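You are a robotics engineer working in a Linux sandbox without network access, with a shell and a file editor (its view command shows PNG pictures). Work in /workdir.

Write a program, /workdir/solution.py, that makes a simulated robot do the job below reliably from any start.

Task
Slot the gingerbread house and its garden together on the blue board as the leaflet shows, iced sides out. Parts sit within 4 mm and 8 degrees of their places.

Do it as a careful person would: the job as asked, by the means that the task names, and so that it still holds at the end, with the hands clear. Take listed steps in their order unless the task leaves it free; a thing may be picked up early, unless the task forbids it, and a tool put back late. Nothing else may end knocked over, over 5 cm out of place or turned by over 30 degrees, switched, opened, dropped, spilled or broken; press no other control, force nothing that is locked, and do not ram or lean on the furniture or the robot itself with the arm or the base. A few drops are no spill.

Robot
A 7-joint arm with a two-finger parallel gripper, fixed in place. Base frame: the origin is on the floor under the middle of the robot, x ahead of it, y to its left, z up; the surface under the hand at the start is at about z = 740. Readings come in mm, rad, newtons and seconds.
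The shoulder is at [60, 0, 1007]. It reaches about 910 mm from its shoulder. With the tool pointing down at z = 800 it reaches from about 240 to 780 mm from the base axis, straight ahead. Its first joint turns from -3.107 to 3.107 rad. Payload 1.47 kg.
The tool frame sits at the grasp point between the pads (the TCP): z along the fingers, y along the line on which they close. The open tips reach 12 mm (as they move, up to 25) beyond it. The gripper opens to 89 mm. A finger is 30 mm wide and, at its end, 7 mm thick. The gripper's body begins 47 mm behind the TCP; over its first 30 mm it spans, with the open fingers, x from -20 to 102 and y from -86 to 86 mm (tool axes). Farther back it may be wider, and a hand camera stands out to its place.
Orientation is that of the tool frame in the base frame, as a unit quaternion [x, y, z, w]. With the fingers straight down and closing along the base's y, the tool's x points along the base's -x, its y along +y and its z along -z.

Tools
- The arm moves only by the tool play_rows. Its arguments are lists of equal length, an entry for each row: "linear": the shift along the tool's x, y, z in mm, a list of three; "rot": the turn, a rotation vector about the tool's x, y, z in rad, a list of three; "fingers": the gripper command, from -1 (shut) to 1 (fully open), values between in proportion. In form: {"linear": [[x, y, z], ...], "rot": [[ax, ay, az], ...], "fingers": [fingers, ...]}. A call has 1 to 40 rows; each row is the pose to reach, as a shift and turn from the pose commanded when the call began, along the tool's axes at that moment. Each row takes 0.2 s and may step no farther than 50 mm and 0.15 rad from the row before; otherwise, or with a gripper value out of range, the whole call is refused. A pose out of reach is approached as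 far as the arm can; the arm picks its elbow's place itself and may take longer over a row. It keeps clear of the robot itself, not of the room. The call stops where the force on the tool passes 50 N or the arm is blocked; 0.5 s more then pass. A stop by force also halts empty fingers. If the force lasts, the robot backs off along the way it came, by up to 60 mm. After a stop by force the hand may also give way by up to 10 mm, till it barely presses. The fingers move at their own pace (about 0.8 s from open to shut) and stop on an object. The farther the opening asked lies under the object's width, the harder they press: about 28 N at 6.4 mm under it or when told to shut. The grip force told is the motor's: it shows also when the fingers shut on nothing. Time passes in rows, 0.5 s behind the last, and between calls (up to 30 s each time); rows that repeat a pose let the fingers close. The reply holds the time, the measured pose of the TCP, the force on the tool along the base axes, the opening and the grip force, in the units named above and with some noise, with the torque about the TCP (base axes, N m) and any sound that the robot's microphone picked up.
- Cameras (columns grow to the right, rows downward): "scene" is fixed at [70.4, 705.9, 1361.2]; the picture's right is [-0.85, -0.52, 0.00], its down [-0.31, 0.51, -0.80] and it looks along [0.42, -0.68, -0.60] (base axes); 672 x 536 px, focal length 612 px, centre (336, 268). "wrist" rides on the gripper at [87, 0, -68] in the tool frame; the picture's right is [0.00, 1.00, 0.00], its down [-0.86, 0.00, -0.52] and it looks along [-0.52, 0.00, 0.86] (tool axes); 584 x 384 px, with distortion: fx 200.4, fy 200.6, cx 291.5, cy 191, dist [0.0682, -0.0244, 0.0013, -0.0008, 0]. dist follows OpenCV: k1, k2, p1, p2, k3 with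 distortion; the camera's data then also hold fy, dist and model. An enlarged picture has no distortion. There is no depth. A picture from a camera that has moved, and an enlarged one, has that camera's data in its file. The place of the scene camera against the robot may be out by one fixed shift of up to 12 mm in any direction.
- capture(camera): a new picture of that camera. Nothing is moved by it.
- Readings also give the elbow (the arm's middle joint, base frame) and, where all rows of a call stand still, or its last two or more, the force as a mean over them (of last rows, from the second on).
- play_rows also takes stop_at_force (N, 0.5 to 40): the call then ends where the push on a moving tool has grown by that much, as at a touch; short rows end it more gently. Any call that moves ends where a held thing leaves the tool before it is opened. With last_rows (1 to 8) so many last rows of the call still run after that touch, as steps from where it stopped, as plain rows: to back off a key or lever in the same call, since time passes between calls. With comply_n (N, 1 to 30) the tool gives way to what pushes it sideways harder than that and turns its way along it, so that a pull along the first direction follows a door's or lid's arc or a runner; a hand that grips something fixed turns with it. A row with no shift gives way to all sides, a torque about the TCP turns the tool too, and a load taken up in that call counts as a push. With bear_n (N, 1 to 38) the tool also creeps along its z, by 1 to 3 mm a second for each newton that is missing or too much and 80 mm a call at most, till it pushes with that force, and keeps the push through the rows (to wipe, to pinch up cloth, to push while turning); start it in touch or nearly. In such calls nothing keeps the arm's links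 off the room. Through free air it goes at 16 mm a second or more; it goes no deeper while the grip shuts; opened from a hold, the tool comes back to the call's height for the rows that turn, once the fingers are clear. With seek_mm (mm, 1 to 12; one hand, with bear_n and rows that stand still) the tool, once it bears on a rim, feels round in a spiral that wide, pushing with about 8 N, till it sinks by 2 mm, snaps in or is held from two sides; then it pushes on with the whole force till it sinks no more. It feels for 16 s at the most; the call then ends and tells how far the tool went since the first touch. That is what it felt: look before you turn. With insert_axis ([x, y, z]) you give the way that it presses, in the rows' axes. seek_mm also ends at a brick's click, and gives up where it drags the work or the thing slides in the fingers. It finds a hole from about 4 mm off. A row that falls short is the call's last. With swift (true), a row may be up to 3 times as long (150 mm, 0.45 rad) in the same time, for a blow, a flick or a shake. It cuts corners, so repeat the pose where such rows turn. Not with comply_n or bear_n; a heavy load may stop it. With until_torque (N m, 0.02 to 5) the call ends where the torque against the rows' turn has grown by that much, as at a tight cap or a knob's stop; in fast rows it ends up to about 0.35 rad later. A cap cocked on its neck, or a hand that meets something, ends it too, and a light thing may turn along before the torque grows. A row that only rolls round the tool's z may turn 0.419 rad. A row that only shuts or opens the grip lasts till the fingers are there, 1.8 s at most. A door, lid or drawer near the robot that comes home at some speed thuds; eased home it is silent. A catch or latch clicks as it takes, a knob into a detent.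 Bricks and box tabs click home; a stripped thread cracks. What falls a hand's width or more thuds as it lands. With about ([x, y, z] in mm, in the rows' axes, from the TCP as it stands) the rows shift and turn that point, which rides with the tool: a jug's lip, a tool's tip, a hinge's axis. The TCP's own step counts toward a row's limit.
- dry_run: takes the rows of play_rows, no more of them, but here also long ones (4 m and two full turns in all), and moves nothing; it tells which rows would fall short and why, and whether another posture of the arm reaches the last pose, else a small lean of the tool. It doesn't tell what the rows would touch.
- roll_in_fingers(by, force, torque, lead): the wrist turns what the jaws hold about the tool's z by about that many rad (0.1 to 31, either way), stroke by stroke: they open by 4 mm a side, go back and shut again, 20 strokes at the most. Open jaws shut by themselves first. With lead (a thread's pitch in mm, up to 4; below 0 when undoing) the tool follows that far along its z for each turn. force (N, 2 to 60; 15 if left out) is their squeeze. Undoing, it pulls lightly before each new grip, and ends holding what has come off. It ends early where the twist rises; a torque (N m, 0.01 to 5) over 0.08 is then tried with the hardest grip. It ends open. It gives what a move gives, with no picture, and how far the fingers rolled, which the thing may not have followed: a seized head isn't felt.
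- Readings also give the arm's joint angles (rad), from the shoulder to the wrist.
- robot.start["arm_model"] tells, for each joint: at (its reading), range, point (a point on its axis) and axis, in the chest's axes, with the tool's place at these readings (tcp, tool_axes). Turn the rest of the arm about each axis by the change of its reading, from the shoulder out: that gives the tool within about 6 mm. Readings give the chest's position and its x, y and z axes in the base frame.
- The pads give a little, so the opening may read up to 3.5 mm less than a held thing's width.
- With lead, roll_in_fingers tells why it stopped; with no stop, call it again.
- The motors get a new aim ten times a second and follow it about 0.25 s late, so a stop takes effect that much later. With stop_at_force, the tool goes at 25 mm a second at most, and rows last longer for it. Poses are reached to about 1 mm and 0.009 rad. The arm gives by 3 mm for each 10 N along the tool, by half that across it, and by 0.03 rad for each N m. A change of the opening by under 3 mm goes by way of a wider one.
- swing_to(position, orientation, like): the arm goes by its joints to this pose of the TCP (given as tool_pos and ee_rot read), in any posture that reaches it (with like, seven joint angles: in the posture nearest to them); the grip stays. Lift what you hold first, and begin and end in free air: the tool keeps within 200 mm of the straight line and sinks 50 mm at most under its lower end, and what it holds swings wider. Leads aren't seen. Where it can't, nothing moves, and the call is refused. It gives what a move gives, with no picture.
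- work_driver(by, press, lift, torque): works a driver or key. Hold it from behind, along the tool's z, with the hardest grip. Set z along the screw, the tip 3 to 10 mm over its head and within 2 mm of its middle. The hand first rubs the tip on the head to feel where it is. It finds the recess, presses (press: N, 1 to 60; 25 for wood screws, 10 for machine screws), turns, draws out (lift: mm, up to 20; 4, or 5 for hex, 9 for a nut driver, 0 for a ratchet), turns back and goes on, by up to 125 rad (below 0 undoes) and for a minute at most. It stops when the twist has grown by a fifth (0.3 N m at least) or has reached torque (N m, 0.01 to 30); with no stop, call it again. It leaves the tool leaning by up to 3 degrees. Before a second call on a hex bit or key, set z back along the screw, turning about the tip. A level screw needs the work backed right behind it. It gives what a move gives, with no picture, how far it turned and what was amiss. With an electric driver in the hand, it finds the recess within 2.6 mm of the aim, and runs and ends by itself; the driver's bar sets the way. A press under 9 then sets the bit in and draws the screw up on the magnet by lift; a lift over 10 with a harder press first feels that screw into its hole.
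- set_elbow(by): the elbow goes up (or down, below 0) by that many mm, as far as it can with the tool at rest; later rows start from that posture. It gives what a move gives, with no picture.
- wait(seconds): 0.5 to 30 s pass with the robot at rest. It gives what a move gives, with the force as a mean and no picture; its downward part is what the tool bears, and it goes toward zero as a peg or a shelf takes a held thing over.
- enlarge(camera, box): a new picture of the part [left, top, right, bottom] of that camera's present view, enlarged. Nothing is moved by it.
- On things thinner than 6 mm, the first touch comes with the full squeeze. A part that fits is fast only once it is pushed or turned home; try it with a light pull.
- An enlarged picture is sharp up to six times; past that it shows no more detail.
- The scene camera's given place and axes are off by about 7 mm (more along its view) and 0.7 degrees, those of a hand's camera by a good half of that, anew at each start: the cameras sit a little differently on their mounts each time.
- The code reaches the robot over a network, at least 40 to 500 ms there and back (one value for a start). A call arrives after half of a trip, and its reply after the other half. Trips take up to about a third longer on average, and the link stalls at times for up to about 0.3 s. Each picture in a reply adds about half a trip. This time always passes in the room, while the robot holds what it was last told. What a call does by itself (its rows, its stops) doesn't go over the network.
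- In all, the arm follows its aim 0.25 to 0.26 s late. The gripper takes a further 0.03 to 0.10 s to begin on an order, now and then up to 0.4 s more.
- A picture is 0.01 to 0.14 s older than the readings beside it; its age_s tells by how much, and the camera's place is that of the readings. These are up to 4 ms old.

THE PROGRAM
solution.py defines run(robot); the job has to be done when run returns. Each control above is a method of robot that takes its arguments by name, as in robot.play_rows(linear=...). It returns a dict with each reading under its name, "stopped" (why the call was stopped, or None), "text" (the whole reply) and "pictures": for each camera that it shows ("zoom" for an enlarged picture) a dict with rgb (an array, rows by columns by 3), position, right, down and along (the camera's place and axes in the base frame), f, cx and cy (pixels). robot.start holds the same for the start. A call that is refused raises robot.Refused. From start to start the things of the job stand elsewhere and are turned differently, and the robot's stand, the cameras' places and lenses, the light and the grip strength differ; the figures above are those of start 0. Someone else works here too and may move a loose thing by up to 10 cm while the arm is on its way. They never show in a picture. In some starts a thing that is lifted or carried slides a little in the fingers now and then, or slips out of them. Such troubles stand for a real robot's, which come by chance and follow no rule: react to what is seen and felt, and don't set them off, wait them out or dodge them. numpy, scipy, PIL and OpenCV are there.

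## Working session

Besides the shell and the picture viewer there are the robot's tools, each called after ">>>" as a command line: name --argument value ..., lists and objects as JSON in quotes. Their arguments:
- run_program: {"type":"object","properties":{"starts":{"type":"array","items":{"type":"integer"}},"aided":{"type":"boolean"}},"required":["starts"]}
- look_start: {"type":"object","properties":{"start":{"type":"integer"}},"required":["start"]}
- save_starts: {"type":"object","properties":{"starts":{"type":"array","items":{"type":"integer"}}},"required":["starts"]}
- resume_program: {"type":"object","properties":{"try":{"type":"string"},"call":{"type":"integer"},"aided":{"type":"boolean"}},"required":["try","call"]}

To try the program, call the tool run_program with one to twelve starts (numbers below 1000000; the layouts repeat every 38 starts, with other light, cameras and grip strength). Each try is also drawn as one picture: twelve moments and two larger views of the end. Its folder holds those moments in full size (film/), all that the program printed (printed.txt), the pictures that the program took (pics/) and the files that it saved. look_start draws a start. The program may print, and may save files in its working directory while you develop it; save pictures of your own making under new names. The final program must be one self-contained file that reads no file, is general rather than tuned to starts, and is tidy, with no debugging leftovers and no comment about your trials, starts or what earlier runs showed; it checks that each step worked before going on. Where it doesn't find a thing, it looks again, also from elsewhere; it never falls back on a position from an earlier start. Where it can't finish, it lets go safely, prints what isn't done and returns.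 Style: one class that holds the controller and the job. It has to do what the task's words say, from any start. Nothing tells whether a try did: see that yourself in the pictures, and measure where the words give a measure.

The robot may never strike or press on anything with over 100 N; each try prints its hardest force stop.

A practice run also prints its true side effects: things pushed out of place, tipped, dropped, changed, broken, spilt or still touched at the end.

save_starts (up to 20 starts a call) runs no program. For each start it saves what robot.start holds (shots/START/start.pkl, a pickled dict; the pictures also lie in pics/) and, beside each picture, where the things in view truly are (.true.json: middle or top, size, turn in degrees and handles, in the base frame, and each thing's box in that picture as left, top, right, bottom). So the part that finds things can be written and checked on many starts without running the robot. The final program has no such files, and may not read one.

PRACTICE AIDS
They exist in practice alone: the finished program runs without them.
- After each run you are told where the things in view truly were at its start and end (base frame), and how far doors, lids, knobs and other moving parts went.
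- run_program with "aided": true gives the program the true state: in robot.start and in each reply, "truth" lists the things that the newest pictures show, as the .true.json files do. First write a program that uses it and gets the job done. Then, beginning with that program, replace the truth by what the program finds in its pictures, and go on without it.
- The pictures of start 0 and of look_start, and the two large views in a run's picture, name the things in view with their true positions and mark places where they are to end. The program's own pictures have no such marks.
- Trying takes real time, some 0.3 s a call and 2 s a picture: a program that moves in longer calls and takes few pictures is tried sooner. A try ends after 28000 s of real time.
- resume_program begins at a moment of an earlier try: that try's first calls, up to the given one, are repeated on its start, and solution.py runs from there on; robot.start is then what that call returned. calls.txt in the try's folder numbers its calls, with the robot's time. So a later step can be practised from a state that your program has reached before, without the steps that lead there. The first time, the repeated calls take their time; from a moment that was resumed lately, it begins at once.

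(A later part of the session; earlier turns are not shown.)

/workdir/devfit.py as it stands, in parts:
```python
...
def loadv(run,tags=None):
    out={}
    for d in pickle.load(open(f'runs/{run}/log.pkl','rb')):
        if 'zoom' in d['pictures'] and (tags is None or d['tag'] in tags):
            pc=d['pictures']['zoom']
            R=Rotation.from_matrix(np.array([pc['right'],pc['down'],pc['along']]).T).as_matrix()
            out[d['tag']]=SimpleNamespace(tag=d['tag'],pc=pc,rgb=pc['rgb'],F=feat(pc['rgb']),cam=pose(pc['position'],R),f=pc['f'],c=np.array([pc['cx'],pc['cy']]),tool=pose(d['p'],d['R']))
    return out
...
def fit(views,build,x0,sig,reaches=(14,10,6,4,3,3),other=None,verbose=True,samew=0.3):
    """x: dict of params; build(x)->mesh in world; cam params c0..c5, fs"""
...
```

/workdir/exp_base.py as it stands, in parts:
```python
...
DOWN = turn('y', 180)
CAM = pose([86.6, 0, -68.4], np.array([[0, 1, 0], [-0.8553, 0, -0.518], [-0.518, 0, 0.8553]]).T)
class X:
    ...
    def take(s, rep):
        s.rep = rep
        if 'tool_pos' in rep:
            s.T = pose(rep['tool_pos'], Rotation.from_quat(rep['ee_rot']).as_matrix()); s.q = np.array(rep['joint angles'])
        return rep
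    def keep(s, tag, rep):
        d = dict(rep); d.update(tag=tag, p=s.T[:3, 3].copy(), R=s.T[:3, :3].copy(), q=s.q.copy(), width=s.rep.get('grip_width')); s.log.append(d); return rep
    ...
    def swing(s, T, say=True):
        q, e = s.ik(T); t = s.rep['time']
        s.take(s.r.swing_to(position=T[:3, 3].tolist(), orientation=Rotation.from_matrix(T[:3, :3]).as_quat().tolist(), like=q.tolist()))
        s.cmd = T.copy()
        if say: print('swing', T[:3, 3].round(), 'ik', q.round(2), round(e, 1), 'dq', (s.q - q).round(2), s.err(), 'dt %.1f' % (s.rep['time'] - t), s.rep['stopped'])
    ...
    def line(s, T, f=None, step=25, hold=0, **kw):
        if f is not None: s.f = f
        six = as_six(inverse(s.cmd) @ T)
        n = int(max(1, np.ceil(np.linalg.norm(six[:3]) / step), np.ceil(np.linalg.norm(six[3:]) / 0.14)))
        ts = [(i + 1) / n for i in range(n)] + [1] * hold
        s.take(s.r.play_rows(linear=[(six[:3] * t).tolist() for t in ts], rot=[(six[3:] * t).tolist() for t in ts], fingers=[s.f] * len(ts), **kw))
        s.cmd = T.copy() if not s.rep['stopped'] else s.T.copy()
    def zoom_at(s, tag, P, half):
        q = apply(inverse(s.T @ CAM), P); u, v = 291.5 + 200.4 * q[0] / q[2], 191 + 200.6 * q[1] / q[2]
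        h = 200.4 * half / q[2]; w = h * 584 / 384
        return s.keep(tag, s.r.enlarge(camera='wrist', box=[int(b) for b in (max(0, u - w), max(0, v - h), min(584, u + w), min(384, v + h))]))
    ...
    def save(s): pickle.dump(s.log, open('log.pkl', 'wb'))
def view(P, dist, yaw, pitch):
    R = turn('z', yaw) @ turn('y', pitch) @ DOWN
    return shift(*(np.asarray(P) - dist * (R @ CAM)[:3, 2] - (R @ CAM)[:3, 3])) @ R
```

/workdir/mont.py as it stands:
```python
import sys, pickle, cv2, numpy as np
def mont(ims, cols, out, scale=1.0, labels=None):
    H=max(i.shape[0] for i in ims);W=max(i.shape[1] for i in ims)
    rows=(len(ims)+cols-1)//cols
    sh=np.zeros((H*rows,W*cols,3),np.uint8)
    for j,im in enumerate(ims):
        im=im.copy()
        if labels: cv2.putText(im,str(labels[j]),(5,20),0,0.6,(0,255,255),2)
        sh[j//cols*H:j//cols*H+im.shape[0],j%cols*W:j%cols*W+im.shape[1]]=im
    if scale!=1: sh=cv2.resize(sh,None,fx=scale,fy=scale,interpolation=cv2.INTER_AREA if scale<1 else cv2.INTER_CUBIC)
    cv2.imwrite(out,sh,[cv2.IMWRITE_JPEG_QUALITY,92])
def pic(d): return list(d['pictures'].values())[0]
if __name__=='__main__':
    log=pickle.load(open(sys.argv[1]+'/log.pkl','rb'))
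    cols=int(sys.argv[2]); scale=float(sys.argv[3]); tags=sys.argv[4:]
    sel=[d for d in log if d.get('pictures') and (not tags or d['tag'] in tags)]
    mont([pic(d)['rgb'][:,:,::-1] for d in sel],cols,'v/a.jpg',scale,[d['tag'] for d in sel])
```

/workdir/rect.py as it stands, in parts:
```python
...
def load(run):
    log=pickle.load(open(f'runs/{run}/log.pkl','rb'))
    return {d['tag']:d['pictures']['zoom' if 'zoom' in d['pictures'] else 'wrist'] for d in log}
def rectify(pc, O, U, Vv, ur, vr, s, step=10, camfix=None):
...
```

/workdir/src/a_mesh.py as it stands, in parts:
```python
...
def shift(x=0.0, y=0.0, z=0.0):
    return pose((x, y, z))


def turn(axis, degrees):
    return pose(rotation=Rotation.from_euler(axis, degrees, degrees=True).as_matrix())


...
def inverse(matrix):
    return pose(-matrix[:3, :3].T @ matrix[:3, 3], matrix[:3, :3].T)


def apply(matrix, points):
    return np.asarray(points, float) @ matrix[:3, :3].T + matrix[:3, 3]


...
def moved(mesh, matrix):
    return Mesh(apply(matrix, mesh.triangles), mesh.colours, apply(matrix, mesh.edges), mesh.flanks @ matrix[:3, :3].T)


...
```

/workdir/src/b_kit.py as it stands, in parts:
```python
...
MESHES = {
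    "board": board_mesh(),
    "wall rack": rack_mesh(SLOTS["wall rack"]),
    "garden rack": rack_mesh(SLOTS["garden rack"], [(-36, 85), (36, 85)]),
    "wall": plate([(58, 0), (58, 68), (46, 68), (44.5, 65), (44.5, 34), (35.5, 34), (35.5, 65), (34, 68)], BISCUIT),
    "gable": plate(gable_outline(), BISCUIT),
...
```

>>> run_program --starts '[16]' --aided true

```text
start 16: the program ran to its end; ended at 81 s after 67 calls; force stops 0; side effects: none; picture: runs/009_start16/film.png
truly, at the start (base frame, mm): house board middle [588.0, 4.0, 754.0], turned -87.0 degrees; gingerbread side wall middle [460.0, 284.0, 784.0], turned -104.0 degrees; gingerbread gable middle [574.0, 256.0, 800.0], turned -104.0 degrees; gingerbread roof panel middle [665.0, 418.0, 753.0], turned 89.0 degrees; striped lollipop middle [769.0, -248.0, 748.0], turned 16.0 degrees; gingerbread side wall middle [515.0, 271.0, 784.0], turned -104.0 degrees; gingerbread gable middle [633.0, 242.0, 800.0], turned -104.0 degrees; gingerbread roof panel middle [528.0, -452.0, 753.0], turned 8.0 degrees; striped lollipop middle [779.0, -43.0, 748.0], turned 29.0 degrees; chimney ridge middle [599.0, -260.0, 784.0], turned -102.0 degrees; biscuit door middle [554.0, -196.0, 775.0], turned -102.0 degrees; gingerbread fence middle [536.0, -277.0, 770.0], turned -102.0 degrees; short tree half middle [666.0, -234.0, 780.0], turned -102.0 degrees; tall tree half middle [649.0, -312.0, 792.0], turned -102.0 degrees; biscuit rack middle [631.0, -267.0, 753.0], turned -102.0 degrees; biscuit rack middle [547.0, 263.0, 751.0], turned -104.0 degrees
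truly, at the end (base frame, mm): house board middle [588.0, 4.0, 754.0], turned -87.0 degrees; gingerbread side wall middle [460.0, 284.0, 784.0], turned -104.0 degrees; gingerbread gable middle [574.0, 256.0, 800.0], turned -104.0 degrees; gingerbread roof panel middle [665.0, 418.0, 753.0], turned 89.0 degrees; striped lollipop middle [769.0, -248.0, 748.0], turned 16.0 degrees; gingerbread side wall middle [515.0, 271.0, 784.0], turned -104.0 degrees; gingerbread gable middle [633.0, 242.0, 800.0], turned -104.0 degrees; gingerbread roof panel middle [528.0, -452.0, 753.0], turned 8.0 degrees; striped lollipop middle [779.0, -43.0, 748.0], turned 29.0 degrees; chimney ridge middle [599.0, -260.0, 784.0], turned -102.0 degrees; biscuit door middle [554.0, -196.0, 775.0], turned -102.0 degrees; gingerbread fence middle [536.0, -277.0, 770.0], turned -102.0 degrees; biscuit rack middle [547.0, 263.0, 751.0], turned -104.0 degrees
  0.   0.2] [-0.09 -0.04  0.13]
swing [612.   4. 895.] ik [-0.36  0.84  0.63  1.13 -0.37  1.74 -2.92] 0.0 dq [ 0.   -0.   -0.01  0.    0.01 -0.01 -0.01] err [-0.5 -0.3 -0.6] [-0.22 -0.18 -0.05] dt 2.6 None
   waited err [-0.6  0.  -0.1] [-0.09 -0.04 -0.14]
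swing [ 520.    0. 1000.] ik [ 0.01 -0.05 -0.01  2.   -0.    1.19 -1.57] 0.0 dq [-0.1  -0.01  0.1   0.01  0.   -0.01 -0.  ] err [-0.1 -0.5  0.1] [-0.24 -0.08 -0.08] dt 2.5 None
(0, 0, 30) err [0.  0.2 0.2] [-0.24 -0.08 -0.16] [0.0, 0.3, 0.8] 42.9
(0, 0, 30) err [-0.1  0.  -0.1] [-0.24 -0.08 -0.16] [-0.6, 0.9, -0.4] 44.1
(0.5, 0, 0) err [-0.6  0.1 -0.5] [-0.24 -0.08 -0.16] [-0.4, 0.5, 1.1] 45.1
(0.5, 0, 0) err [-0.2 -0.5 -0.4] [-0.24 -0.08 -0.16] [0.8, 0.2, 0.5] 45.9
(0.5, 0, 0) err [-0.2  0.6 -0.4] [-0.24 -0.08 -0.16] [0.1, 0.4, -0.6] 46.7
(-0.5, 0, 0) err [ 0.2  0.6 -0.5] [-0.24 -0.08 -0.16] [-0.8, -0.6, -0.5] 47.5
(-0.5, 0, 0) err [-0.5  0.  -0.5] [-0.24 -0.08 -0.16] [-0.5, 0.2, -0.2] 48.2
(-0.5, 0, 0) err [ 0.1  0.  -0.4] [-0.24 -0.08 -0.16] [-0.2, 0.0, -0.5] 49.0
(0, 1, 0) err [ 0.3 -0.2 -0.2] [-0.24 -0.08 -0.16] [-0.3, 0.3, -0.3] 49.8
(0, -1, 0) err [ 0.   0.  -0.5] [-0.32 -0.16 -0.16] [0.2, -0.4, 0.6] 50.6
(0, -1, 0) err [-0.5  0.2 -0.4] [-0.32 -0.16 -0.16] [0.3, 0.5, 0.9] 51.4
(0, 0, 0) err [-0.4  0.2 -0.2] [-0.24 -0.08 -0.16] [-0.4, -0.1, 0.4] 52.1
(0, 0, 0) err [-0.4  0.2 -0.3] [-0.24 -0.08 -0.16] [0.0, -0.8, -0.5] 53.0
(0, 0, -20) err [-0.4 -0.2 -0.2] [-0.24 -0.08 -0.16] [0.3, -0.9, 0.8] 54.0
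(0, 0, 20) err [-0.5 -0.4 -0.3] [-0.24 -0.08 -0.16] [0.1, -0.6, 0.0] 54.9
   waited err [-0.5 -0.4 -0.2] [-0.24 -0.08 -0.16] [0.7, 0.2, 0.4]
   waited err [-0.5 -0.4 -0.2] [-0.24 -0.08 -0.16] [-0.7, 0.2, 0.0]
   waited err [-0.5 -0.4 -0.2] [-0.24 -0.08 -0.16] [0.0, -0.9, -0.1]
   waited err [-0.5 -0.4 -0.2] [-0.24 -0.08 -0.16] [-0.2, 0.3, -0.3]
swing [520. 150. 950.] ik [-0.    0.23  0.03  1.9   0.66  1.36 -0.61] 0.0 dq [-0.06  0.    0.07 -0.   -0.01 -0.    0.01] err [ 0.7 -0.4 -0.2] [ 0.17 -0.13 -0.09] dt 1.9 None
side 1 88.5 err [-0.1 -0.1 -0.3] [ 0.17 -0.09  0.02]
side -0.45 24.3 err [-0.1 -0.1 -0.3] [ 0.15  0.01 -0.02]
side -1 0.0 err [-0.1 -0.1 -0.3] [ 0.15  0.01 -0.02]
swing [520. 150. 950.] ik [-0.02  0.23  0.05  1.9   0.65  1.35  0.96] 0.0 dq [ 0.05  0.   -0.06 -0.    0.01  0.01 -0.  ] err [ 0.4 -0.1  0.4] [0.01 0.13 0.11] dt 2.9 None
front 1 88.7 err [ 0.   0.1 -0.3] [-0.14  0.11  0.17]
front -0.45 24.4 err [ 0.   0.1 -0.3] [-0.14  0.11  0.17]
front -1 0.2 err [ 0.   0.1 -0.3] [-0.14  0.11  0.17]
```

```bash
cd /workdir; grep swing runs/009_start16/printed.txt | head -10; cat > t5.py <<'E'
from devfit import *
from b_all import *
V=loadv('009_start16'); vs=[v for k,v in V.items() if k[0]=='b']
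b0=MESHES['board']
T=lambda x: shift(x['X'],x['Y'],x['Z'])@turn('z',x['A'])
x=dict(X=588,Y=4,Z=752,A=-87,c0=0,c1=0,c2=0,c3=0,c4=0,c5=0,fs=0,du=-.5,dv=-.5)
sig={'*':0,'X':5,'Y':5,'Z':3,'A':2,'c0':5,'c1':5,'c2':5,'c3':.01,'c4':.01,'c5':.01,'fs':.01}
x,sd,S=fit(vs,lambda x:moved(b0,T(x)),x,sig,(14,10,6,4,3))
print({k:(round(float(x[k]),4),round(float(sd[k]),4)) for k in sd})
for v in vs:
    y,sd,S=fit([v],lambda x:moved(b0,T(x)),x,{'*':0,'X':5,'Y':5,'Z':3,'A':2},(4,3),verbose=False)
    print(v.tag,np.array([y[k]-x[k] for k in 'XYZA']), 'cam in tool',(inverse(v.tool)@v.cam)[:3,3], 'world', v.tool[:3,:3]@((inverse(v.tool)@v.cam)[:3,3]-[86.6,0,-68.4]))
from rect import rectify
from mont import mont
ims=[]
for k,ax,r in (('side1',0,(-70,130)),('front1',1,(-100,100)),('front-0.45',1,(-100,100))):
    v=V[k]; ims.append(rectify(v.pc,v.tool[:3,3],v.tool[:3,ax],-v.tool[:3,2],r,(-40,180),3.3,10))
mont(ims,3,'v/a.jpg')
E
cat src/a_mesh.py src/b_kit.py src/c_kin.py > b_all.py; python3 t5.py
```

```text
swing [546. 227. 969.] ik [ 0.45  0.22 -0.01  1.76  0.    1.16 -1.66] 0.0 dq [-0.05  0.    0.06  0.   -0.01 -0.    0.01] err [-0.1  0.4  0.4] [ 0.06  0.1  -0.1 ] dt 5.3 None
swing [546. -73. 969.] ik [-0.15  0.07 -0.    1.95  0.    1.12 -2.24] 0.0 dq [ 0.17  0.   -0.18  0.    0.02  0.   -0.01] err [-0.6 -0.8 -0.6] [-0.14  0.21  0.  ] dt 1.8 None
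swing [416.  77. 969.] ik [ 0.22 -0.36 -0.    2.39 -0.    1.11 -1.88] 0.0 dq [-0.03 -0.    0.03  0.    0.01 -0.   -0.01] err [ 0.2 -0.4 -0.2] [-0.1   0.06  0.1 ] dt 1.5 None
swing [630.  28. 909.] ik [ 0.04  0.39  0.01  1.71 -0.    1.05 -0.47] 0.0 dq [-0.    0.    0.   -0.01  0.    0.01 -0.  ] err [-0.4  0.5  0.5] [ 0.28 -0.16 -0.02] dt 2.5 None
swing [557. -14. 912.] ik [-0.03 -0.04 -0.05  2.4   0.73  0.44 -1.21] 0.0 dq [ 0.    0.   -0.01  0.   -0.01  0.    0.01] err [-0.6  0.1  0.1] [ 0.06 -0.21  0.02] dt 1.8 None
swing [622.  64. 943.] ik [ 0.09  0.34  0.02  1.67 -0.01  1.13  1.17] 0.0 dq [ 0.01 -0.01 -0.01  0.01  0.01 -0.01 -0.01] err [-0.2  0.4 -0.4] [ 0.3  -0.17 -0.25] dt 3.6 None
swing [ 622. -176.  943.] ik [-0.29  0.42 -0.01  1.55  0.01  1.17  0.74] 0.0 dq [ 0.01  0.   -0.02  0.    0.01 -0.   -0.01] err [ 1.2  0.4 -0.4] [ 0.2  -0.11  0.1 ] dt 1.4 None
swing [539. -81. 883.] ik [-0.3   0.12  0.01  2.2   0.48  0.8   1.48] 0.0 dq [ 0.06 -0.   -0.06  0.    0.    0.    0.  ] err [-0.5  0.1 -0.1] [0.02 0.2  0.1 ] dt 1.9 None
swing [506.   4. 871.] ik [ 0.44 -0.11 -0.45  2.6  -0.15  0.3  -3.02] 0.0 dq [-0.03  0.    0.03 -0.    0.02  0.   -0.02] err [-0.1 -0.4 -0.1] [-0.09 -0.04  0.13] dt 5.9 None
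swing [612.   4. 895.] ik [-0.36  0.84  0.63  1.13 -0.37  1.74 -2.92] 0.0 dq [ 0.   -0.   -0.01  0.    0.01 -0.01 -0.01] err [-0.5 -0.3 -0.6] [-0.22 -0.18 -0.05] dt 2.6 None
14 5586 med 0.741 inl 0.77
10 5517 med 0.696 inl 0.82
6 5510 med 0.678 inl 0.83
4 5504 med 0.651 inl 0.87
3 5509 med 0.639 inl 0.89
{'X': (588.2571, 0.0195), 'Y': (4.1413, 0.0219), 'Z': (752.8264, 0.076), 'A': (-86.8331, 0.017), 'c0': (-1.6452, 0.097), 'c1': (-0.5284, 0.1068), 'c2': (-8.4344, 0.2875), 'c3': (-0.0038, 0.0003), 'c4': (-0.0041, 0.0003), 'c5': (0.0036, 0.0002), 'fs': (0.0023, 0.0011)}
b0 [ 0.05  -0.215 -0.082  0.061] cam in tool [ 86.706   0.304 -68.25 ] world [ 0.209  0.245 -0.15 ]
b1 [-0.186  0.164 -0.056  0.001] cam in tool [ 86.88    0.404 -68.55 ] world [0.209 0.445 0.15 ]
b2 [ 0.395 -0.284 -0.237  0.028] cam in tool [ 86.545   0.587 -68.412] world [0.537 0.245 0.013]
b3 [-0.059 -0.034 -0.263 -0.045] cam in tool [ 87.239  -0.026 -68.323] world [ 0.539  0.345 -0.078]
b4 [ 0.175 -0.017 -0.209  0.003] cam in tool [ 87.321  -0.439 -68.006] world [0.491 0.791 0.016]
b5 [ 0.035 -0.284  0.428 -0.06 ] cam in tool [ 86.613  -0.538 -68.357] world [ 0.472  0.26  -0.04 ]
b6 [0.057 0.137 0.285 0.033] cam in tool [ 86.584  -0.033 -68.35 ] world [ 0.021  0.03  -0.05 ]
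b7 [ 0.509  0.56  -0.711 -0.059] cam in tool [ 85.952  -0.254 -68.142] world [ 0.568  0.478 -0.021]
b8 [-0.134  0.152 -0.073  0.025] cam in tool [ 86.066   0.312 -68.427] world [0.493 0.31  0.209]
b9 [ 0.032 -0.087 -0.325  0.033] cam in tool [ 86.622   0.011 -68.331] world [-0.049  0.011 -0.054]
```

View /workdir/v/a.jpg

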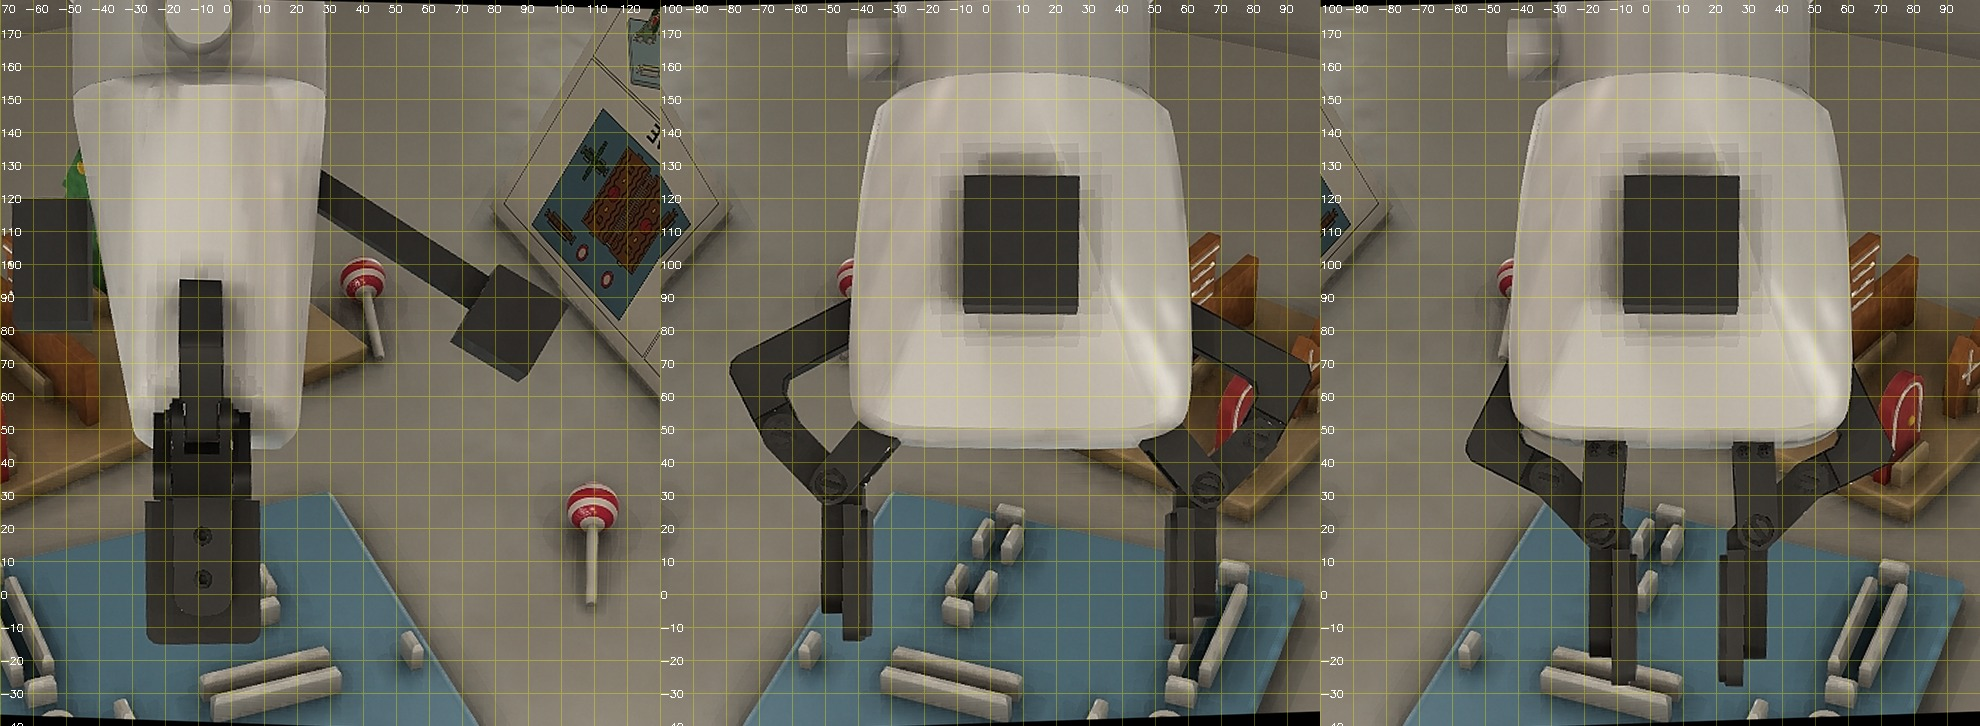

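```bash
cd /workdir
cat src/a_mesh.py src/b_kit.py src/c_kin.py exp_base.py > solution.py; cat >> solution.py <<'E'

def run(robot):
    np.set_printoptions(suppress=True, linewidth=200)
    a = X(robot); a.keep('start', robot.start)
    a.line(a.cmd, f=-1, hold=2)
    for i, az in enumerate((35, 0, -35) if a.T[1, 3] > 0 else (-35, 0, 35)):
        T = shift(60) @ turn('z', az) @ shift(430, 0, 1120) @ turn('z', -180) @ turn('y', 10) @ DOWN
        T = shift(60) @ turn('z', az) @ shift(400, 0, 1090) @ turn('z', -180) @ turn('y', 15) @ DOWN
        a.swing(T, say=False)
        a.take(robot.wait(seconds=0.5))
        a.keep(f'o{az}', robot.enlarge(camera='wrist', box=[0, 0, 584, 384]))
        a.keep(f'z{az}', robot.enlarge(camera='wrist', box=[120, 0, 464, 226]))
    a.save()
E
```

```text
(no output)
```

>>> run_program --starts '[3,14]' --aided true

```text
start 3: the program ran to its end; ended at 16 s after 13 calls; force stops 0; side effects: none; picture: runs/010_start3/film.png
truly, at the start (base frame, mm): house board middle [528.0, -48.0, 754.0], turned 17.0 degrees; gingerbread side wall middle [448.0, 182.0, 784.0], turned -87.0 degrees; gingerbread gable middle [565.0, 188.0, 800.0], turned -87.0 degrees; gingerbread roof panel middle [800.0, 307.0, 753.0], turned 87.0 degrees; striped lollipop middle [707.0, -505.0, 748.0], turned -148.0 degrees; gingerbread side wall middle [505.0, 185.0, 784.0], turned -87.0 degrees; gingerbread gable middle [626.0, 191.0, 800.0], turned -87.0 degrees; gingerbread roof panel middle [496.0, -525.0, 753.0], turned 46.0 degrees; striped lollipop middle [788.0, -170.0, 748.0], turned -122.0 degrees; chimney ridge middle [540.0, -285.0, 784.0], turned -102.0 degrees; biscuit door middle [495.0, -221.0, 775.0],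 turned -102.0 degrees; gingerbread fence middle [478.0, -302.0, 770.0], turned -102.0 degrees; short tree half middle [607.0, -258.0, 780.0], turned -102.0 degrees; tall tree half middle [590.0, -337.0, 792.0], turned -102.0 degrees; biscuit rack middle [538.0, 187.0, 751.0], turned -87.0 degrees
truly, at the end (base frame, mm): house board middle [528.0, -48.0, 754.0], turned 17.0 degrees; gingerbread side wall middle [448.0, 182.0, 784.0], turned -87.0 degrees; gingerbread gable middle [565.0, 188.0, 800.0], turned -87.0 degrees; gingerbread roof panel middle [800.0, 307.0, 753.0], turned 87.0 degrees; striped lollipop middle [707.0, -505.0, 748.0], turned -148.0 degrees; gingerbread side wall middle [505.0, 185.0, 784.0], turned -87.0 degrees; gingerbread gable middle [626.0, 191.0, 800.0], turned -87.0 degrees; gingerbread roof panel middle [496.0, -525.0, 753.0], turned 46.0 degrees; striped lollipop middle [788.0, -170.0, 748.0], turned -122.0 degrees; chimney ridge middle [540.0, -285.0, 784.0], turned -102.0 degrees; biscuit door middle [495.0, -221.0, 775.0], turned -102.0 degrees; gingerbread fence middle [478.0, -302.0, 770.0], turned -102.0 degrees; short tree half middle [607.0, -258.0, 780.0], turned -102.0 degrees; tall tree half middle [590.0, -337.0, 792.0], turned -102.0 degrees; biscuit rack middle [572.0, -292.0, 753.0], turned -102.0 degrees

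start 14: the program ran to its end; ended at 16 s after 13 calls; force stops 0; side effects: none; picture: runs/010_start14/film.png
truly, at the start (base frame, mm): house board middle [622.0, 58.0, 754.0], turned 2.0 degrees; gingerbread side wall middle [602.0, 284.0, 784.0], turned -73.0 degrees; gingerbread gable middle [713.0, 319.0, 800.0], turned -73.0 degrees; gingerbread roof panel middle [502.0, 340.0, 753.0], turned 4.0 degrees; striped lollipop middle [393.0, -190.0, 748.0], turned 88.0 degrees; gingerbread side wall middle [656.0, 301.0, 784.0], turned -73.0 degrees; gingerbread gable middle [772.0, 337.0, 800.0], turned -73.0 degrees; gingerbread roof panel middle [529.0, -361.0, 753.0], turned 130.0 degrees; striped lollipop middle [370.0, -67.0, 748.0], turned -39.0 degrees; chimney ridge middle [509.0, -139.0, 784.0], turned -92.0 degrees; biscuit door middle [454.0, -84.0, 775.0], turned -92.0 degrees; gingerbread fence middle [451.0, -167.0, 770.0], turned -92.0 degrees; short tree half middle [571.0, -102.0, 780.0], turned -92.0 degrees; tall tree half middle [568.0, -181.0, 792.0], turned -92.0 degrees; biscuit rack middle [542.0, -141.0, 753.0], turned -92.0 degrees
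truly, at the end (base frame, mm): house board middle [622.0, 58.0, 754.0], turned 2.0 degrees; gingerbread side wall middle [602.0, 284.0, 784.0], turned -73.0 degrees; gingerbread gable middle [713.0, 319.0, 800.0], turned -73.0 degrees; gingerbread roof panel middle [502.0, 340.0, 753.0], turned 4.0 degrees; striped lollipop middle [393.0, -190.0, 748.0], turned 88.0 degrees; gingerbread side wall middle [656.0, 301.0, 784.0], turned -73.0 degrees; gingerbread gable middle [772.0, 337.0, 800.0], turned -73.0 degrees; gingerbread roof panel middle [529.0, -361.0, 753.0], turned 130.0 degrees; striped lollipop middle [370.0, -67.0, 748.0], turned -39.0 degrees; chimney ridge middle [509.0, -139.0, 784.0], turned -92.0 degrees; biscuit door middle [454.0, -84.0, 775.0], turned -92.0 degrees; gingerbread fence middle [451.0, -167.0, 770.0], turned -92.0 degrees; short tree half middle [571.0, -102.0, 780.0], turned -92.0 degrees; tall tree half middle [568.0, -181.0, 792.0], turned -92.0 degrees
```

```bash
cd /workdir; ls runs; python3 - <<'E'
import pickle,glob
from mont import *
ims=[]
for r in sorted(glob.glob('runs/01[01]*')):
    for d in pickle.load(open(r+'/log.pkl','rb')):
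        if d['tag'][0]=='o': ims.append(pic(d)['rgb'][:,:,::-1]); print(d['tag'],pic(d)['f'],pic(d)['cx'],pic(d)['cy'],pic(d)['position'])
mont(ims,3,'v/a.jpg')
E
```

```text
002_start1
004_start4
005_start4
006_start0
007_start4
008_start4
009_start16
010_start14
010_start3
o-35 190.1 286.8 194.1 [ 442.  -267.  1178.5]
o0 190.1 286.8 194.1 [ 5.2620e+02 -9.0000e-01  1.1783e+03]
o35 190.1 286.8 194.1 [ 442.1  266.7 1178.4]
o35 190.1 286.8 194.1 [ 441.6  266.8 1178.6]
o0 190.1 286.8 194.1 [5.2620e+02 1.0000e+00 1.1782e+03]
o-35 190.1 286.8 194.1 [ 442.3 -267.5 1178.6]
```

View /workdir/v/a.jpg

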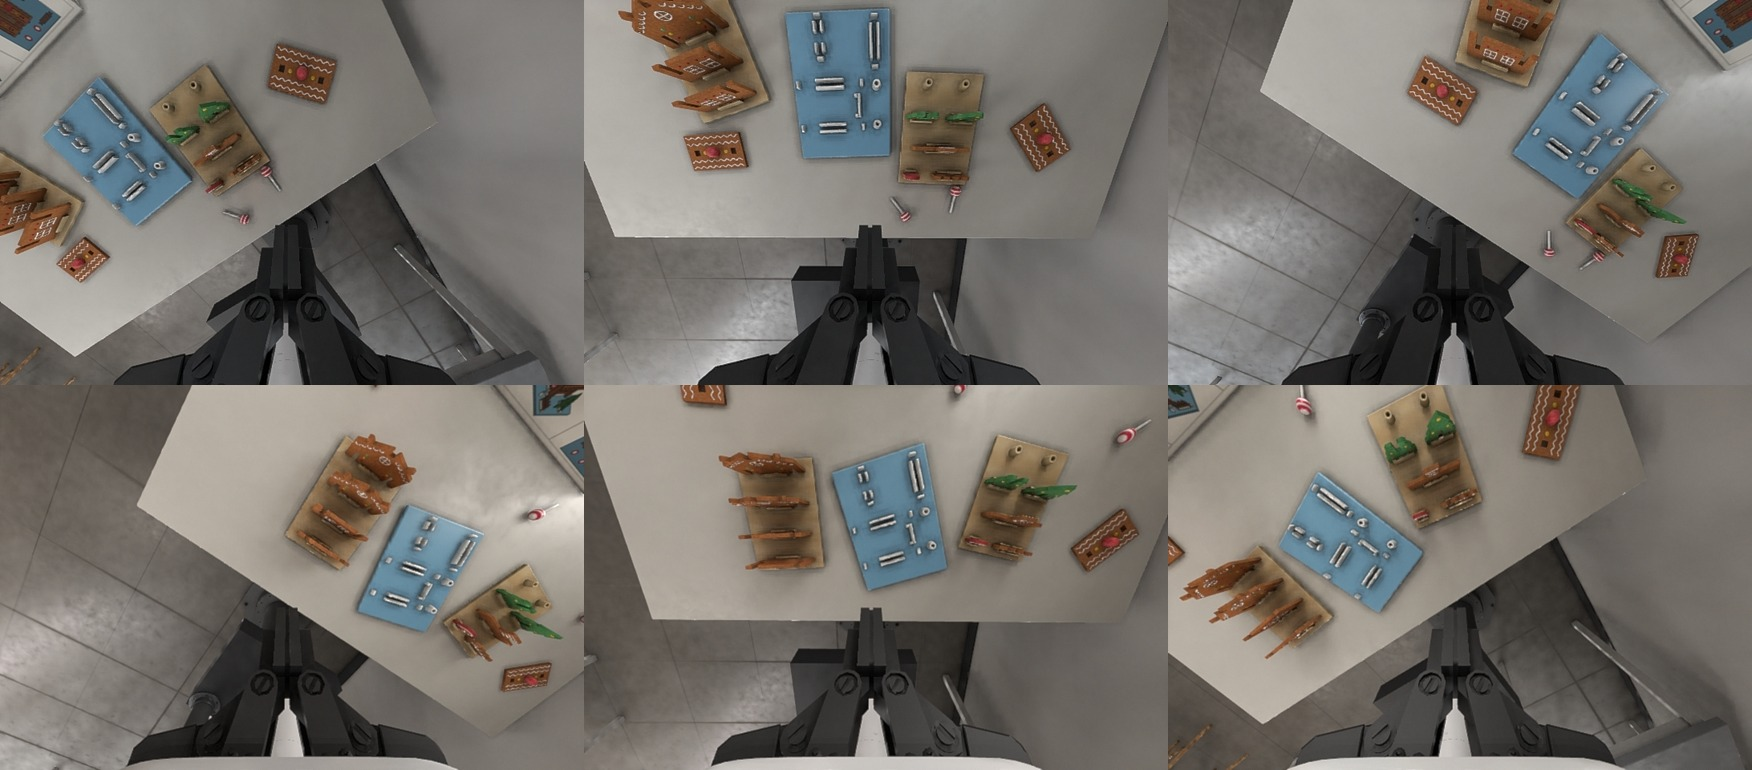

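```bash
cd /workdir; cat src/a_mesh.py src/b_kit.py src/c_kin.py exp_base.py > solution.py; cat >> solution.py <<'E'

def run(robot):
    np.set_printoptions(suppress=True, linewidth=200)
    a = X(robot); a.keep('start', robot.start)
    for i, az in enumerate((36, 0, -36) if a.T[1, 3] > 0 else (-36, 0, 36)):
        R = turn('z', az - 180) @ turn('y', 43) @ DOWN
        c = apply(shift(60) @ turn('z', az), [430, 0, 1180])
        a.swing(shift(*(c - (R @ CAM)[:3, 3])) @ R, say=False)
        a.take(robot.wait(seconds=0.5))
        a.keep(f'o{az}', robot.enlarge(camera='wrist', box=[0, 0, 584, 384]))
    B = np.array([t['centre'] for d in a.log for t in d['truth'] if t['name'] == 'house board'][0])
    for k, (off, dist, yaw, pitch) in enumerate((((0, 0, 0), 300, -180, 40), ((0, 0, 0), 320, -270, 0), ((0, 0, 0), 320, -180, 0), ((0, 0, 0), 320, -90, 0))):
        a.swing(view(B + off, dist, yaw, pitch), say=False)
        a.take(robot.wait(seconds=0.5))
        a.zoom_at(f'b{k}', B, 105)
    a.save()
E
```

```text
(no output)
```

>>> run_program --starts '[3,14,8,29,22,18]' --aided true

```text
start 3: the program ran to its end; ended at 28 s after 21 calls; force stops 0; side effects: none; picture: runs/011_start3/film.png
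truly, at the start (base frame, mm): house board middle [528.0, -48.0, 754.0], turned 17.0 degrees; gingerbread side wall middle [448.0, 182.0, 784.0], turned -87.0 degrees; gingerbread gable middle [565.0, 188.0, 800.0], turned -87.0 degrees; gingerbread roof panel middle [800.0, 307.0, 753.0], turned 87.0 degrees; striped lollipop middle [707.0, -505.0, 748.0], turned -148.0 degrees; gingerbread side wall middle [505.0, 185.0, 784.0], turned -87.0 degrees; gingerbread gable middle [626.0, 191.0, 800.0], turned -87.0 degrees; gingerbread roof panel middle [496.0, -525.0, 753.0], turned 46.0 degrees; striped lollipop middle [788.0, -170.0, 748.0], turned -122.0 degrees; chimney ridge middle [540.0, -285.0, 784.0], turned -102.0 degrees; biscuit door middle [495.0, -221.0, 775.0], turned -102.0 degrees; gingerbread fence middle [478.0, -302.0, 770.0], turned -102.0 degrees; short tree half middle [607.0, -258.0, 780.0], turned -102.0 degrees; tall tree half middle [590.0, -337.0, 792.0], turned -102.0 degrees; biscuit rack middle [538.0, 187.0, 751.0], turned -87.0 degrees
truly, at the end (base frame, mm): house board middle [528.0, -48.0, 754.0], turned 17.0 degrees; gingerbread side wall middle [448.0, 182.0, 784.0], turned -87.0 degrees; gingerbread gable middle [565.0, 188.0, 800.0], turned -87.0 degrees; gingerbread roof panel middle [800.0, 307.0, 753.0], turned 87.0 degrees; striped lollipop middle [707.0, -505.0, 748.0], turned -148.0 degrees; gingerbread side wall middle [505.0, 185.0, 784.0], turned -87.0 degrees; gingerbread gable middle [626.0, 191.0, 800.0], turned -87.0 degrees; gingerbread roof panel middle [496.0, -525.0, 753.0], turned 46.0 degrees; striped lollipop middle [788.0, -170.0, 748.0], turned -122.0 degrees; chimney ridge middle [540.0, -285.0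, 784.0], turned -102.0 degrees; biscuit door middle [495.0, -221.0, 775.0], turned -102.0 degrees; gingerbread fence middle [478.0, -302.0, 770.0], turned -102.0 degrees; short tree half middle [607.0, -258.0, 780.0], turned -102.0 degrees; tall tree half middle [590.0, -337.0, 792.0], turned -102.0 degrees; biscuit rack middle [538.0, 187.0, 751.0], turned -87.0 degrees; biscuit rack middle [572.0, -292.0, 753.0], turned -102.0 degrees

start 14: the program ran to its end; ended at 27 s after 21 calls; force stops 0; side effects: none; picture: runs/011_start14/film.png
truly, at the start (base frame, mm): house board middle [622.0, 58.0, 754.0], turned 2.0 degrees; gingerbread side wall middle [602.0, 284.0, 784.0], turned -73.0 degrees; gingerbread gable middle [713.0, 319.0, 800.0], turned -73.0 degrees; gingerbread roof panel middle [502.0, 340.0, 753.0], turned 4.0 degrees; striped lollipop middle [393.0, -190.0, 748.0], turned 88.0 degrees; gingerbread side wall middle [656.0, 301.0, 784.0], turned -73.0 degrees; gingerbread gable middle [772.0, 337.0, 800.0], turned -73.0 degrees; gingerbread roof panel middle [529.0, -361.0, 753.0], turned 130.0 degrees; striped lollipop middle [370.0, -67.0, 748.0], turned -39.0 degrees; chimney ridge middle [509.0, -139.0, 784.0], turned -92.0 degrees; biscuit door middle [454.0, -84.0, 775.0], turned -92.0 degrees; gingerbread fence middle [451.0, -167.0, 770.0], turned -92.0 degrees; short tree half middle [571.0, -102.0, 780.0], turned -92.0 degrees; tall tree half middle [568.0, -181.0, 792.0], turned -92.0 degrees; biscuit rack middle [542.0, -141.0, 753.0], turned -92.0 degrees
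truly, at the end (base frame, mm): house board middle [622.0, 58.0, 754.0], turned 2.0 degrees; gingerbread side wall middle [602.0, 284.0, 784.0], turned -73.0 degrees; gingerbread gable middle [713.0, 319.0, 800.0], turned -73.0 degrees; gingerbread roof panel middle [502.0, 340.0, 753.0], turned 4.0 degrees; striped lollipop middle [393.0, -190.0, 748.0], turned 88.0 degrees; gingerbread side wall middle [656.0, 301.0, 784.0], turned -73.0 degrees; gingerbread gable middle [772.0, 337.0, 800.0], turned -73.0 degrees; gingerbread roof panel middle [529.0, -361.0, 753.0], turned 130.0 degrees; striped lollipop middle [370.0, -67.0, 748.0], turned -39.0 degrees; chimney ridge middle [509.0, -139.0, 784.0], turned -92.0 degrees; biscuit door middle [454.0, -84.0, 775.0], turned -92.0 degrees; gingerbread fence middle [451.0, -167.0, 770.0], turned -92.0 degrees; short tree half middle [571.0, -102.0, 780.0], turned -92.0 degrees; tall tree half middle [568.0, -181.0, 792.0], turned -92.0 degrees; biscuit rack middle [688.0, 311.0, 751.0], turned -73.0 degrees; leaflet middle [947.0, 116.0, 873.0], turned -91.0 degrees

start 8: the program ran to its end; ended at 33 s after 21 calls; force stops 0; side effects: none; picture: runs/011_start8/film.png
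truly, at the start (base frame, mm): house board middle [460.0, 22.0, 754.0], turned -14.0 degrees; gingerbread side wall middle [546.0, 249.0, 784.0], turned -89.0 degrees; gingerbread gable middle [663.0, 251.0, 800.0], turned -89.0 degrees; gingerbread roof panel middle [621.0, 446.0, 753.0], turned -114.0 degrees; striped lollipop middle [701.0, 121.0, 748.0], turned -111.0 degrees; gingerbread side wall middle [603.0, 250.0, 784.0], turned -89.0 degrees; gingerbread gable middle [724.0, 252.0, 800.0], turned -89.0 degrees; gingerbread roof panel middle [602.0, -442.0, 753.0], turned 110.0 degrees; striped lollipop middle [643.0, -187.0, 752.0], turned 123.0 degrees; chimney ridge middle [636.0, -270.0, 784.0], turned -87.0 degrees; biscuit door middle [576.0, -220.0, 775.0], turned -87.0 degrees; gingerbread fence middle [581.0, -303.0, 770.0], turned -87.0 degrees; short tree half middle [694.0, -227.0, 780.0], turned -87.0 degrees; tall tree half middle [698.0, -307.0, 792.0], turned -87.0 degrees; biscuit rack middle [669.0, -268.0, 753.0], turned -87.0 degrees
truly, at the end (base frame, mm): house board middle [460.0, 22.0, 754.0], turned -14.0 degrees; gingerbread side wall middle [546.0, 249.0, 784.0], turned -89.0 degrees; gingerbread gable middle [663.0, 251.0, 800.0], turned -89.0 degrees; gingerbread roof panel middle [621.0, 446.0, 753.0], turned -114.0 degrees; striped lollipop middle [701.0, 121.0, 748.0], turned -111.0 degrees; gingerbread side wall middle [603.0, 250.0, 784.0], turned -89.0 degrees; gingerbread gable middle [724.0, 252.0, 800.0], turned -89.0 degrees; gingerbread roof panel middle [602.0, -442.0, 753.0], turned 110.0 degrees; chimney ridge middle [636.0, -270.0, 784.0], turned -87.0 degrees; biscuit door middle [576.0, -220.0, 775.0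], turned -87.0 degrees; gingerbread fence middle [581.0, -303.0, 770.0], turned -87.0 degrees; biscuit rack middle [636.0, 250.0, 751.0], turned -89.0 degrees

start 29: the program crashed; ended at 17 s after 16 calls; force stops 0; side effects: none; picture: runs/011_start29/film.png
truly, at the start (base frame, mm): house board middle [734.0, -5.0, 754.0], turned -92.0 degrees; gingerbread side wall middle [550.0, 229.0, 784.0], turned -74.0 degrees; gingerbread gable middle [662.0, 262.0, 800.0], turned -74.0 degrees; gingerbread roof panel middle [643.0, 464.0, 753.0], turned -71.0 degrees; striped lollipop middle [517.0, -78.0, 748.0], turned 105.0 degrees; gingerbread side wall middle [604.0, 245.0, 784.0], turned -74.0 degrees; gingerbread gable middle [720.0, 280.0, 800.0], turned -74.0 degrees; gingerbread roof panel middle [648.0, -418.0, 753.0], turned 105.0 degrees; striped lollipop middle [809.0, -362.0, 748.0], turned 97.0 degrees; chimney ridge middle [559.0, -236.0, 784.0], turned -89.0 degrees; biscuit door middle [501.0, -184.0, 775.0], turned -89.0 degrees; gingerbread fence middle [502.0, -267.0, 770.0], turned -89.0 degrees; short tree half middle [618.0, -195.0, 780.0], turned -89.0 degrees; tall tree half middle [619.0, -275.0, 792.0], turned -89.0 degrees; biscuit rack middle [592.0, -236.0, 753.0], turned -89.0 degrees
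truly, at the end (base frame, mm): house board middle [734.0, -5.0, 754.0], turned -92.0 degrees; gingerbread side wall middle [550.0, 229.0, 784.0], turned -74.0 degrees; gingerbread gable middle [662.0, 262.0, 800.0], turned -74.0 degrees; gingerbread roof panel middle [643.0, 464.0, 753.0], turned -71.0 degrees; striped lollipop middle [517.0, -78.0, 748.0], turned 105.0 degrees; gingerbread side wall middle [604.0, 245.0, 784.0], turned -74.0 degrees; gingerbread gable middle [720.0, 280.0, 800.0], turned -74.0 degrees; gingerbread roof panel middle [648.0, -418.0, 753.0], turned 105.0 degrees; striped lollipop middle [809.0, -362.0, 748.0], turned 97.0 degrees; chimney ridge middle [559.0, -236.0, 784.0], turned -89.0 degrees; biscuit door middle [501.0, -184.0, 775.0], turned -89.0 degrees; gingerbread fence middle [502.0, -267.0, 770.0], turned -89.0 degrees; short tree half middle [618.0, -195.0, 780.0], turned -89.0 degrees; tall tree half middle [619.0, -275.0, 792.0], turned -89.0 degrees; biscuit rack middle [592.0, -236.0, 753.0], turned -89.0 degrees; leaflet middle [985.0, 84.0, 873.0], turned -86.0 degrees
Traceback (most recent call last):
  File "solution.py", line 332, in run
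    a.swing(view(B + off, dist, yaw, pitch), say=False)
    ~~~~~~~^^^^^^^^^^^^^^^^^^^^^^^^^^^^^^^^^^^^^^^^^^^^
  File "solution.py", line 295, in swing
    s.take(s.r.swing_to(position=T[:3, 3].tolist(), orientation=Rotation.from_matrix(T[:3, :3]).as_quat().tolist(), like=q.tolist()))
           ~~~~~~~~~~~~^^^^^^^^^^^^^^^^^^^^^^^^^^^^^^^^^^^^^^^^^^^^^^^^^^^^^^^^^^^^^^^^^^^^^^^^^^^^^^^^^^^^^^^^^^^^^^^^^^^^^^^^^^^^^
Refused: it found no way there; nothing moved

start 22: the program ran to its end; ended at 27 s after 21 calls; force stops 0; side effects: none; picture: runs/011_start22/film.png
truly, at the start (base frame, mm): house board middle [466.0, 90.0, 754.0], turned -5.0 degrees; gingerbread side wall middle [462.0, 299.0, 784.0], turned -91.0 degrees; gingerbread gable middle [579.0, 296.0, 800.0], turned -91.0 degrees; gingerbread roof panel middle [593.0, 502.0, 753.0], turned -83.0 degrees; striped lollipop middle [640.0, -75.0, 754.0], turned 26.0 degrees; gingerbread side wall middle [519.0, 298.0, 784.0], turned -91.0 degrees; gingerbread gable middle [640.0, 295.0, 800.0], turned -91.0 degrees; gingerbread roof panel middle [313.0, -149.0, 753.0], turned 62.0 degrees; striped lollipop middle [618.0, -330.0, 748.0], turned 58.0 degrees; chimney ridge middle [536.0, -133.0, 784.0], turned -101.0 degrees; biscuit door middle [490.0, -70.0, 775.0], turned -101.0 degrees; gingerbread fence middle [474.0, -151.0, 770.0], turned -101.0 degrees; short tree half middle [602.0, -105.0, 780.0], turned -101.0 degrees; tall tree half middle [587.0, -183.0, 792.0], turned -101.0 degrees; biscuit rack middle [552.0, 297.0, 751.0], turned -91.0 degrees
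truly, at the end (base frame, mm): house board middle [466.0, 90.0, 754.0], turned -5.0 degrees; gingerbread side wall middle [462.0, 299.0, 784.0], turned -91.0 degrees; gingerbread gable middle [579.0, 296.0, 800.0], turned -91.0 degrees; gingerbread roof panel middle [593.0, 502.0, 753.0], turned -83.0 degrees; striped lollipop middle [640.0, -75.0, 754.0], turned 26.0 degrees; gingerbread side wall middle [519.0, 298.0, 784.0], turned -91.0 degrees; gingerbread gable middle [640.0, 295.0, 800.0], turned -91.0 degrees; gingerbread roof panel middle [313.0, -149.0, 753.0], turned 62.0 degrees; striped lollipop middle [618.0, -330.0, 748.0], turned 58.0 degrees; chimney ridge middle [536.0, -133.0, 784.0], turned -101.0 degrees; biscuit door middle [490.0, -70.0, 775.0], turned -101.0 degrees; gingerbread fence middle [474.0, -151.0, 770.0], turned -101.0 degrees; short tree half middle [602.0, -105.0, 780.0], turned -101.0 degrees; tall tree half middle [587.0, -183.0, 792.0], turned -101.0 degrees; biscuit rack middle [552.0, 297.0, 751.0], turned -91.0 degrees; biscuit rack middle [568.0, -139.0, 753.0], turned -101.0 degrees

start 18: the program ran to its end; ended at 24 s after 21 calls; force stops 0; side effects: none; picture: runs/011_start18/film.png
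truly, at the start (base frame, mm): house board middle [512.0, 8.0, 754.0], turned -5.0 degrees; gingerbread side wall middle [555.0, 305.0, 784.0], turned -99.0 degrees; gingerbread gable middle [671.0, 287.0, 800.0], turned -99.0 degrees; gingerbread roof panel middle [570.0, 464.0, 753.0], turned 59.0 degrees; striped lollipop middle [646.0, -236.0, 758.0], turned 173.0 degrees; gingerbread side wall middle [611.0, 296.0, 784.0], turned -99.0 degrees; gingerbread gable middle [731.0, 278.0, 800.0], turned -99.0 degrees; gingerbread roof panel middle [525.0, -377.0, 753.0], turned 119.0 degrees; striped lollipop middle [676.0, -309.0, 748.0], turned -116.0 degrees; chimney ridge middle [551.0, -193.0, 784.0], turned -89.0 degrees; biscuit door middle [492.0, -141.0, 775.0], turned -89.0 degrees; gingerbread fence middle [495.0, -224.0, 770.0], turned -89.0 degrees; short tree half middle [610.0, -151.0, 780.0], turned -89.0 degrees; tall tree half middle [612.0, -231.0, 792.0], turned -89.0 degrees
truly, at the end (base frame, mm): house board middle [512.0, 8.0, 754.0], turned -5.0 degrees; gingerbread side wall middle [555.0, 305.0, 784.0], turned -99.0 degrees; gingerbread gable middle [671.0, 287.0, 800.0], turned -99.0 degrees; gingerbread roof panel middle [570.0, 464.0, 753.0], turned 59.0 degrees; striped lollipop middle [646.0, -236.0, 758.0], turned 173.0 degrees; gingerbread side wall middle [611.0, 296.0, 784.0], turned -99.0 degrees; gingerbread gable middle [731.0, 278.0, 800.0], turned -99.0 degrees; gingerbread roof panel middle [525.0, -377.0, 753.0], turned 119.0 degrees; striped lollipop middle [676.0, -309.0, 748.0], turned -116.0 degrees; chimney ridge middle [551.0, -193.0, 784.0], turned -89.0 degrees; biscuit door middle [492.0, -141.0, 775.0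], turned -89.0 degrees; gingerbread fence middle [495.0, -224.0, 770.0], turned -89.0 degrees; short tree half middle [610.0, -151.0, 780.0], turned -89.0 degrees; tall tree half middle [612.0, -231.0, 792.0], turned -89.0 degrees; biscuit rack middle [644.0, 291.0, 751.0], turned -99.0 degrees; biscuit rack middle [584.0, -192.0, 753.0], turned -89.0 degrees
```

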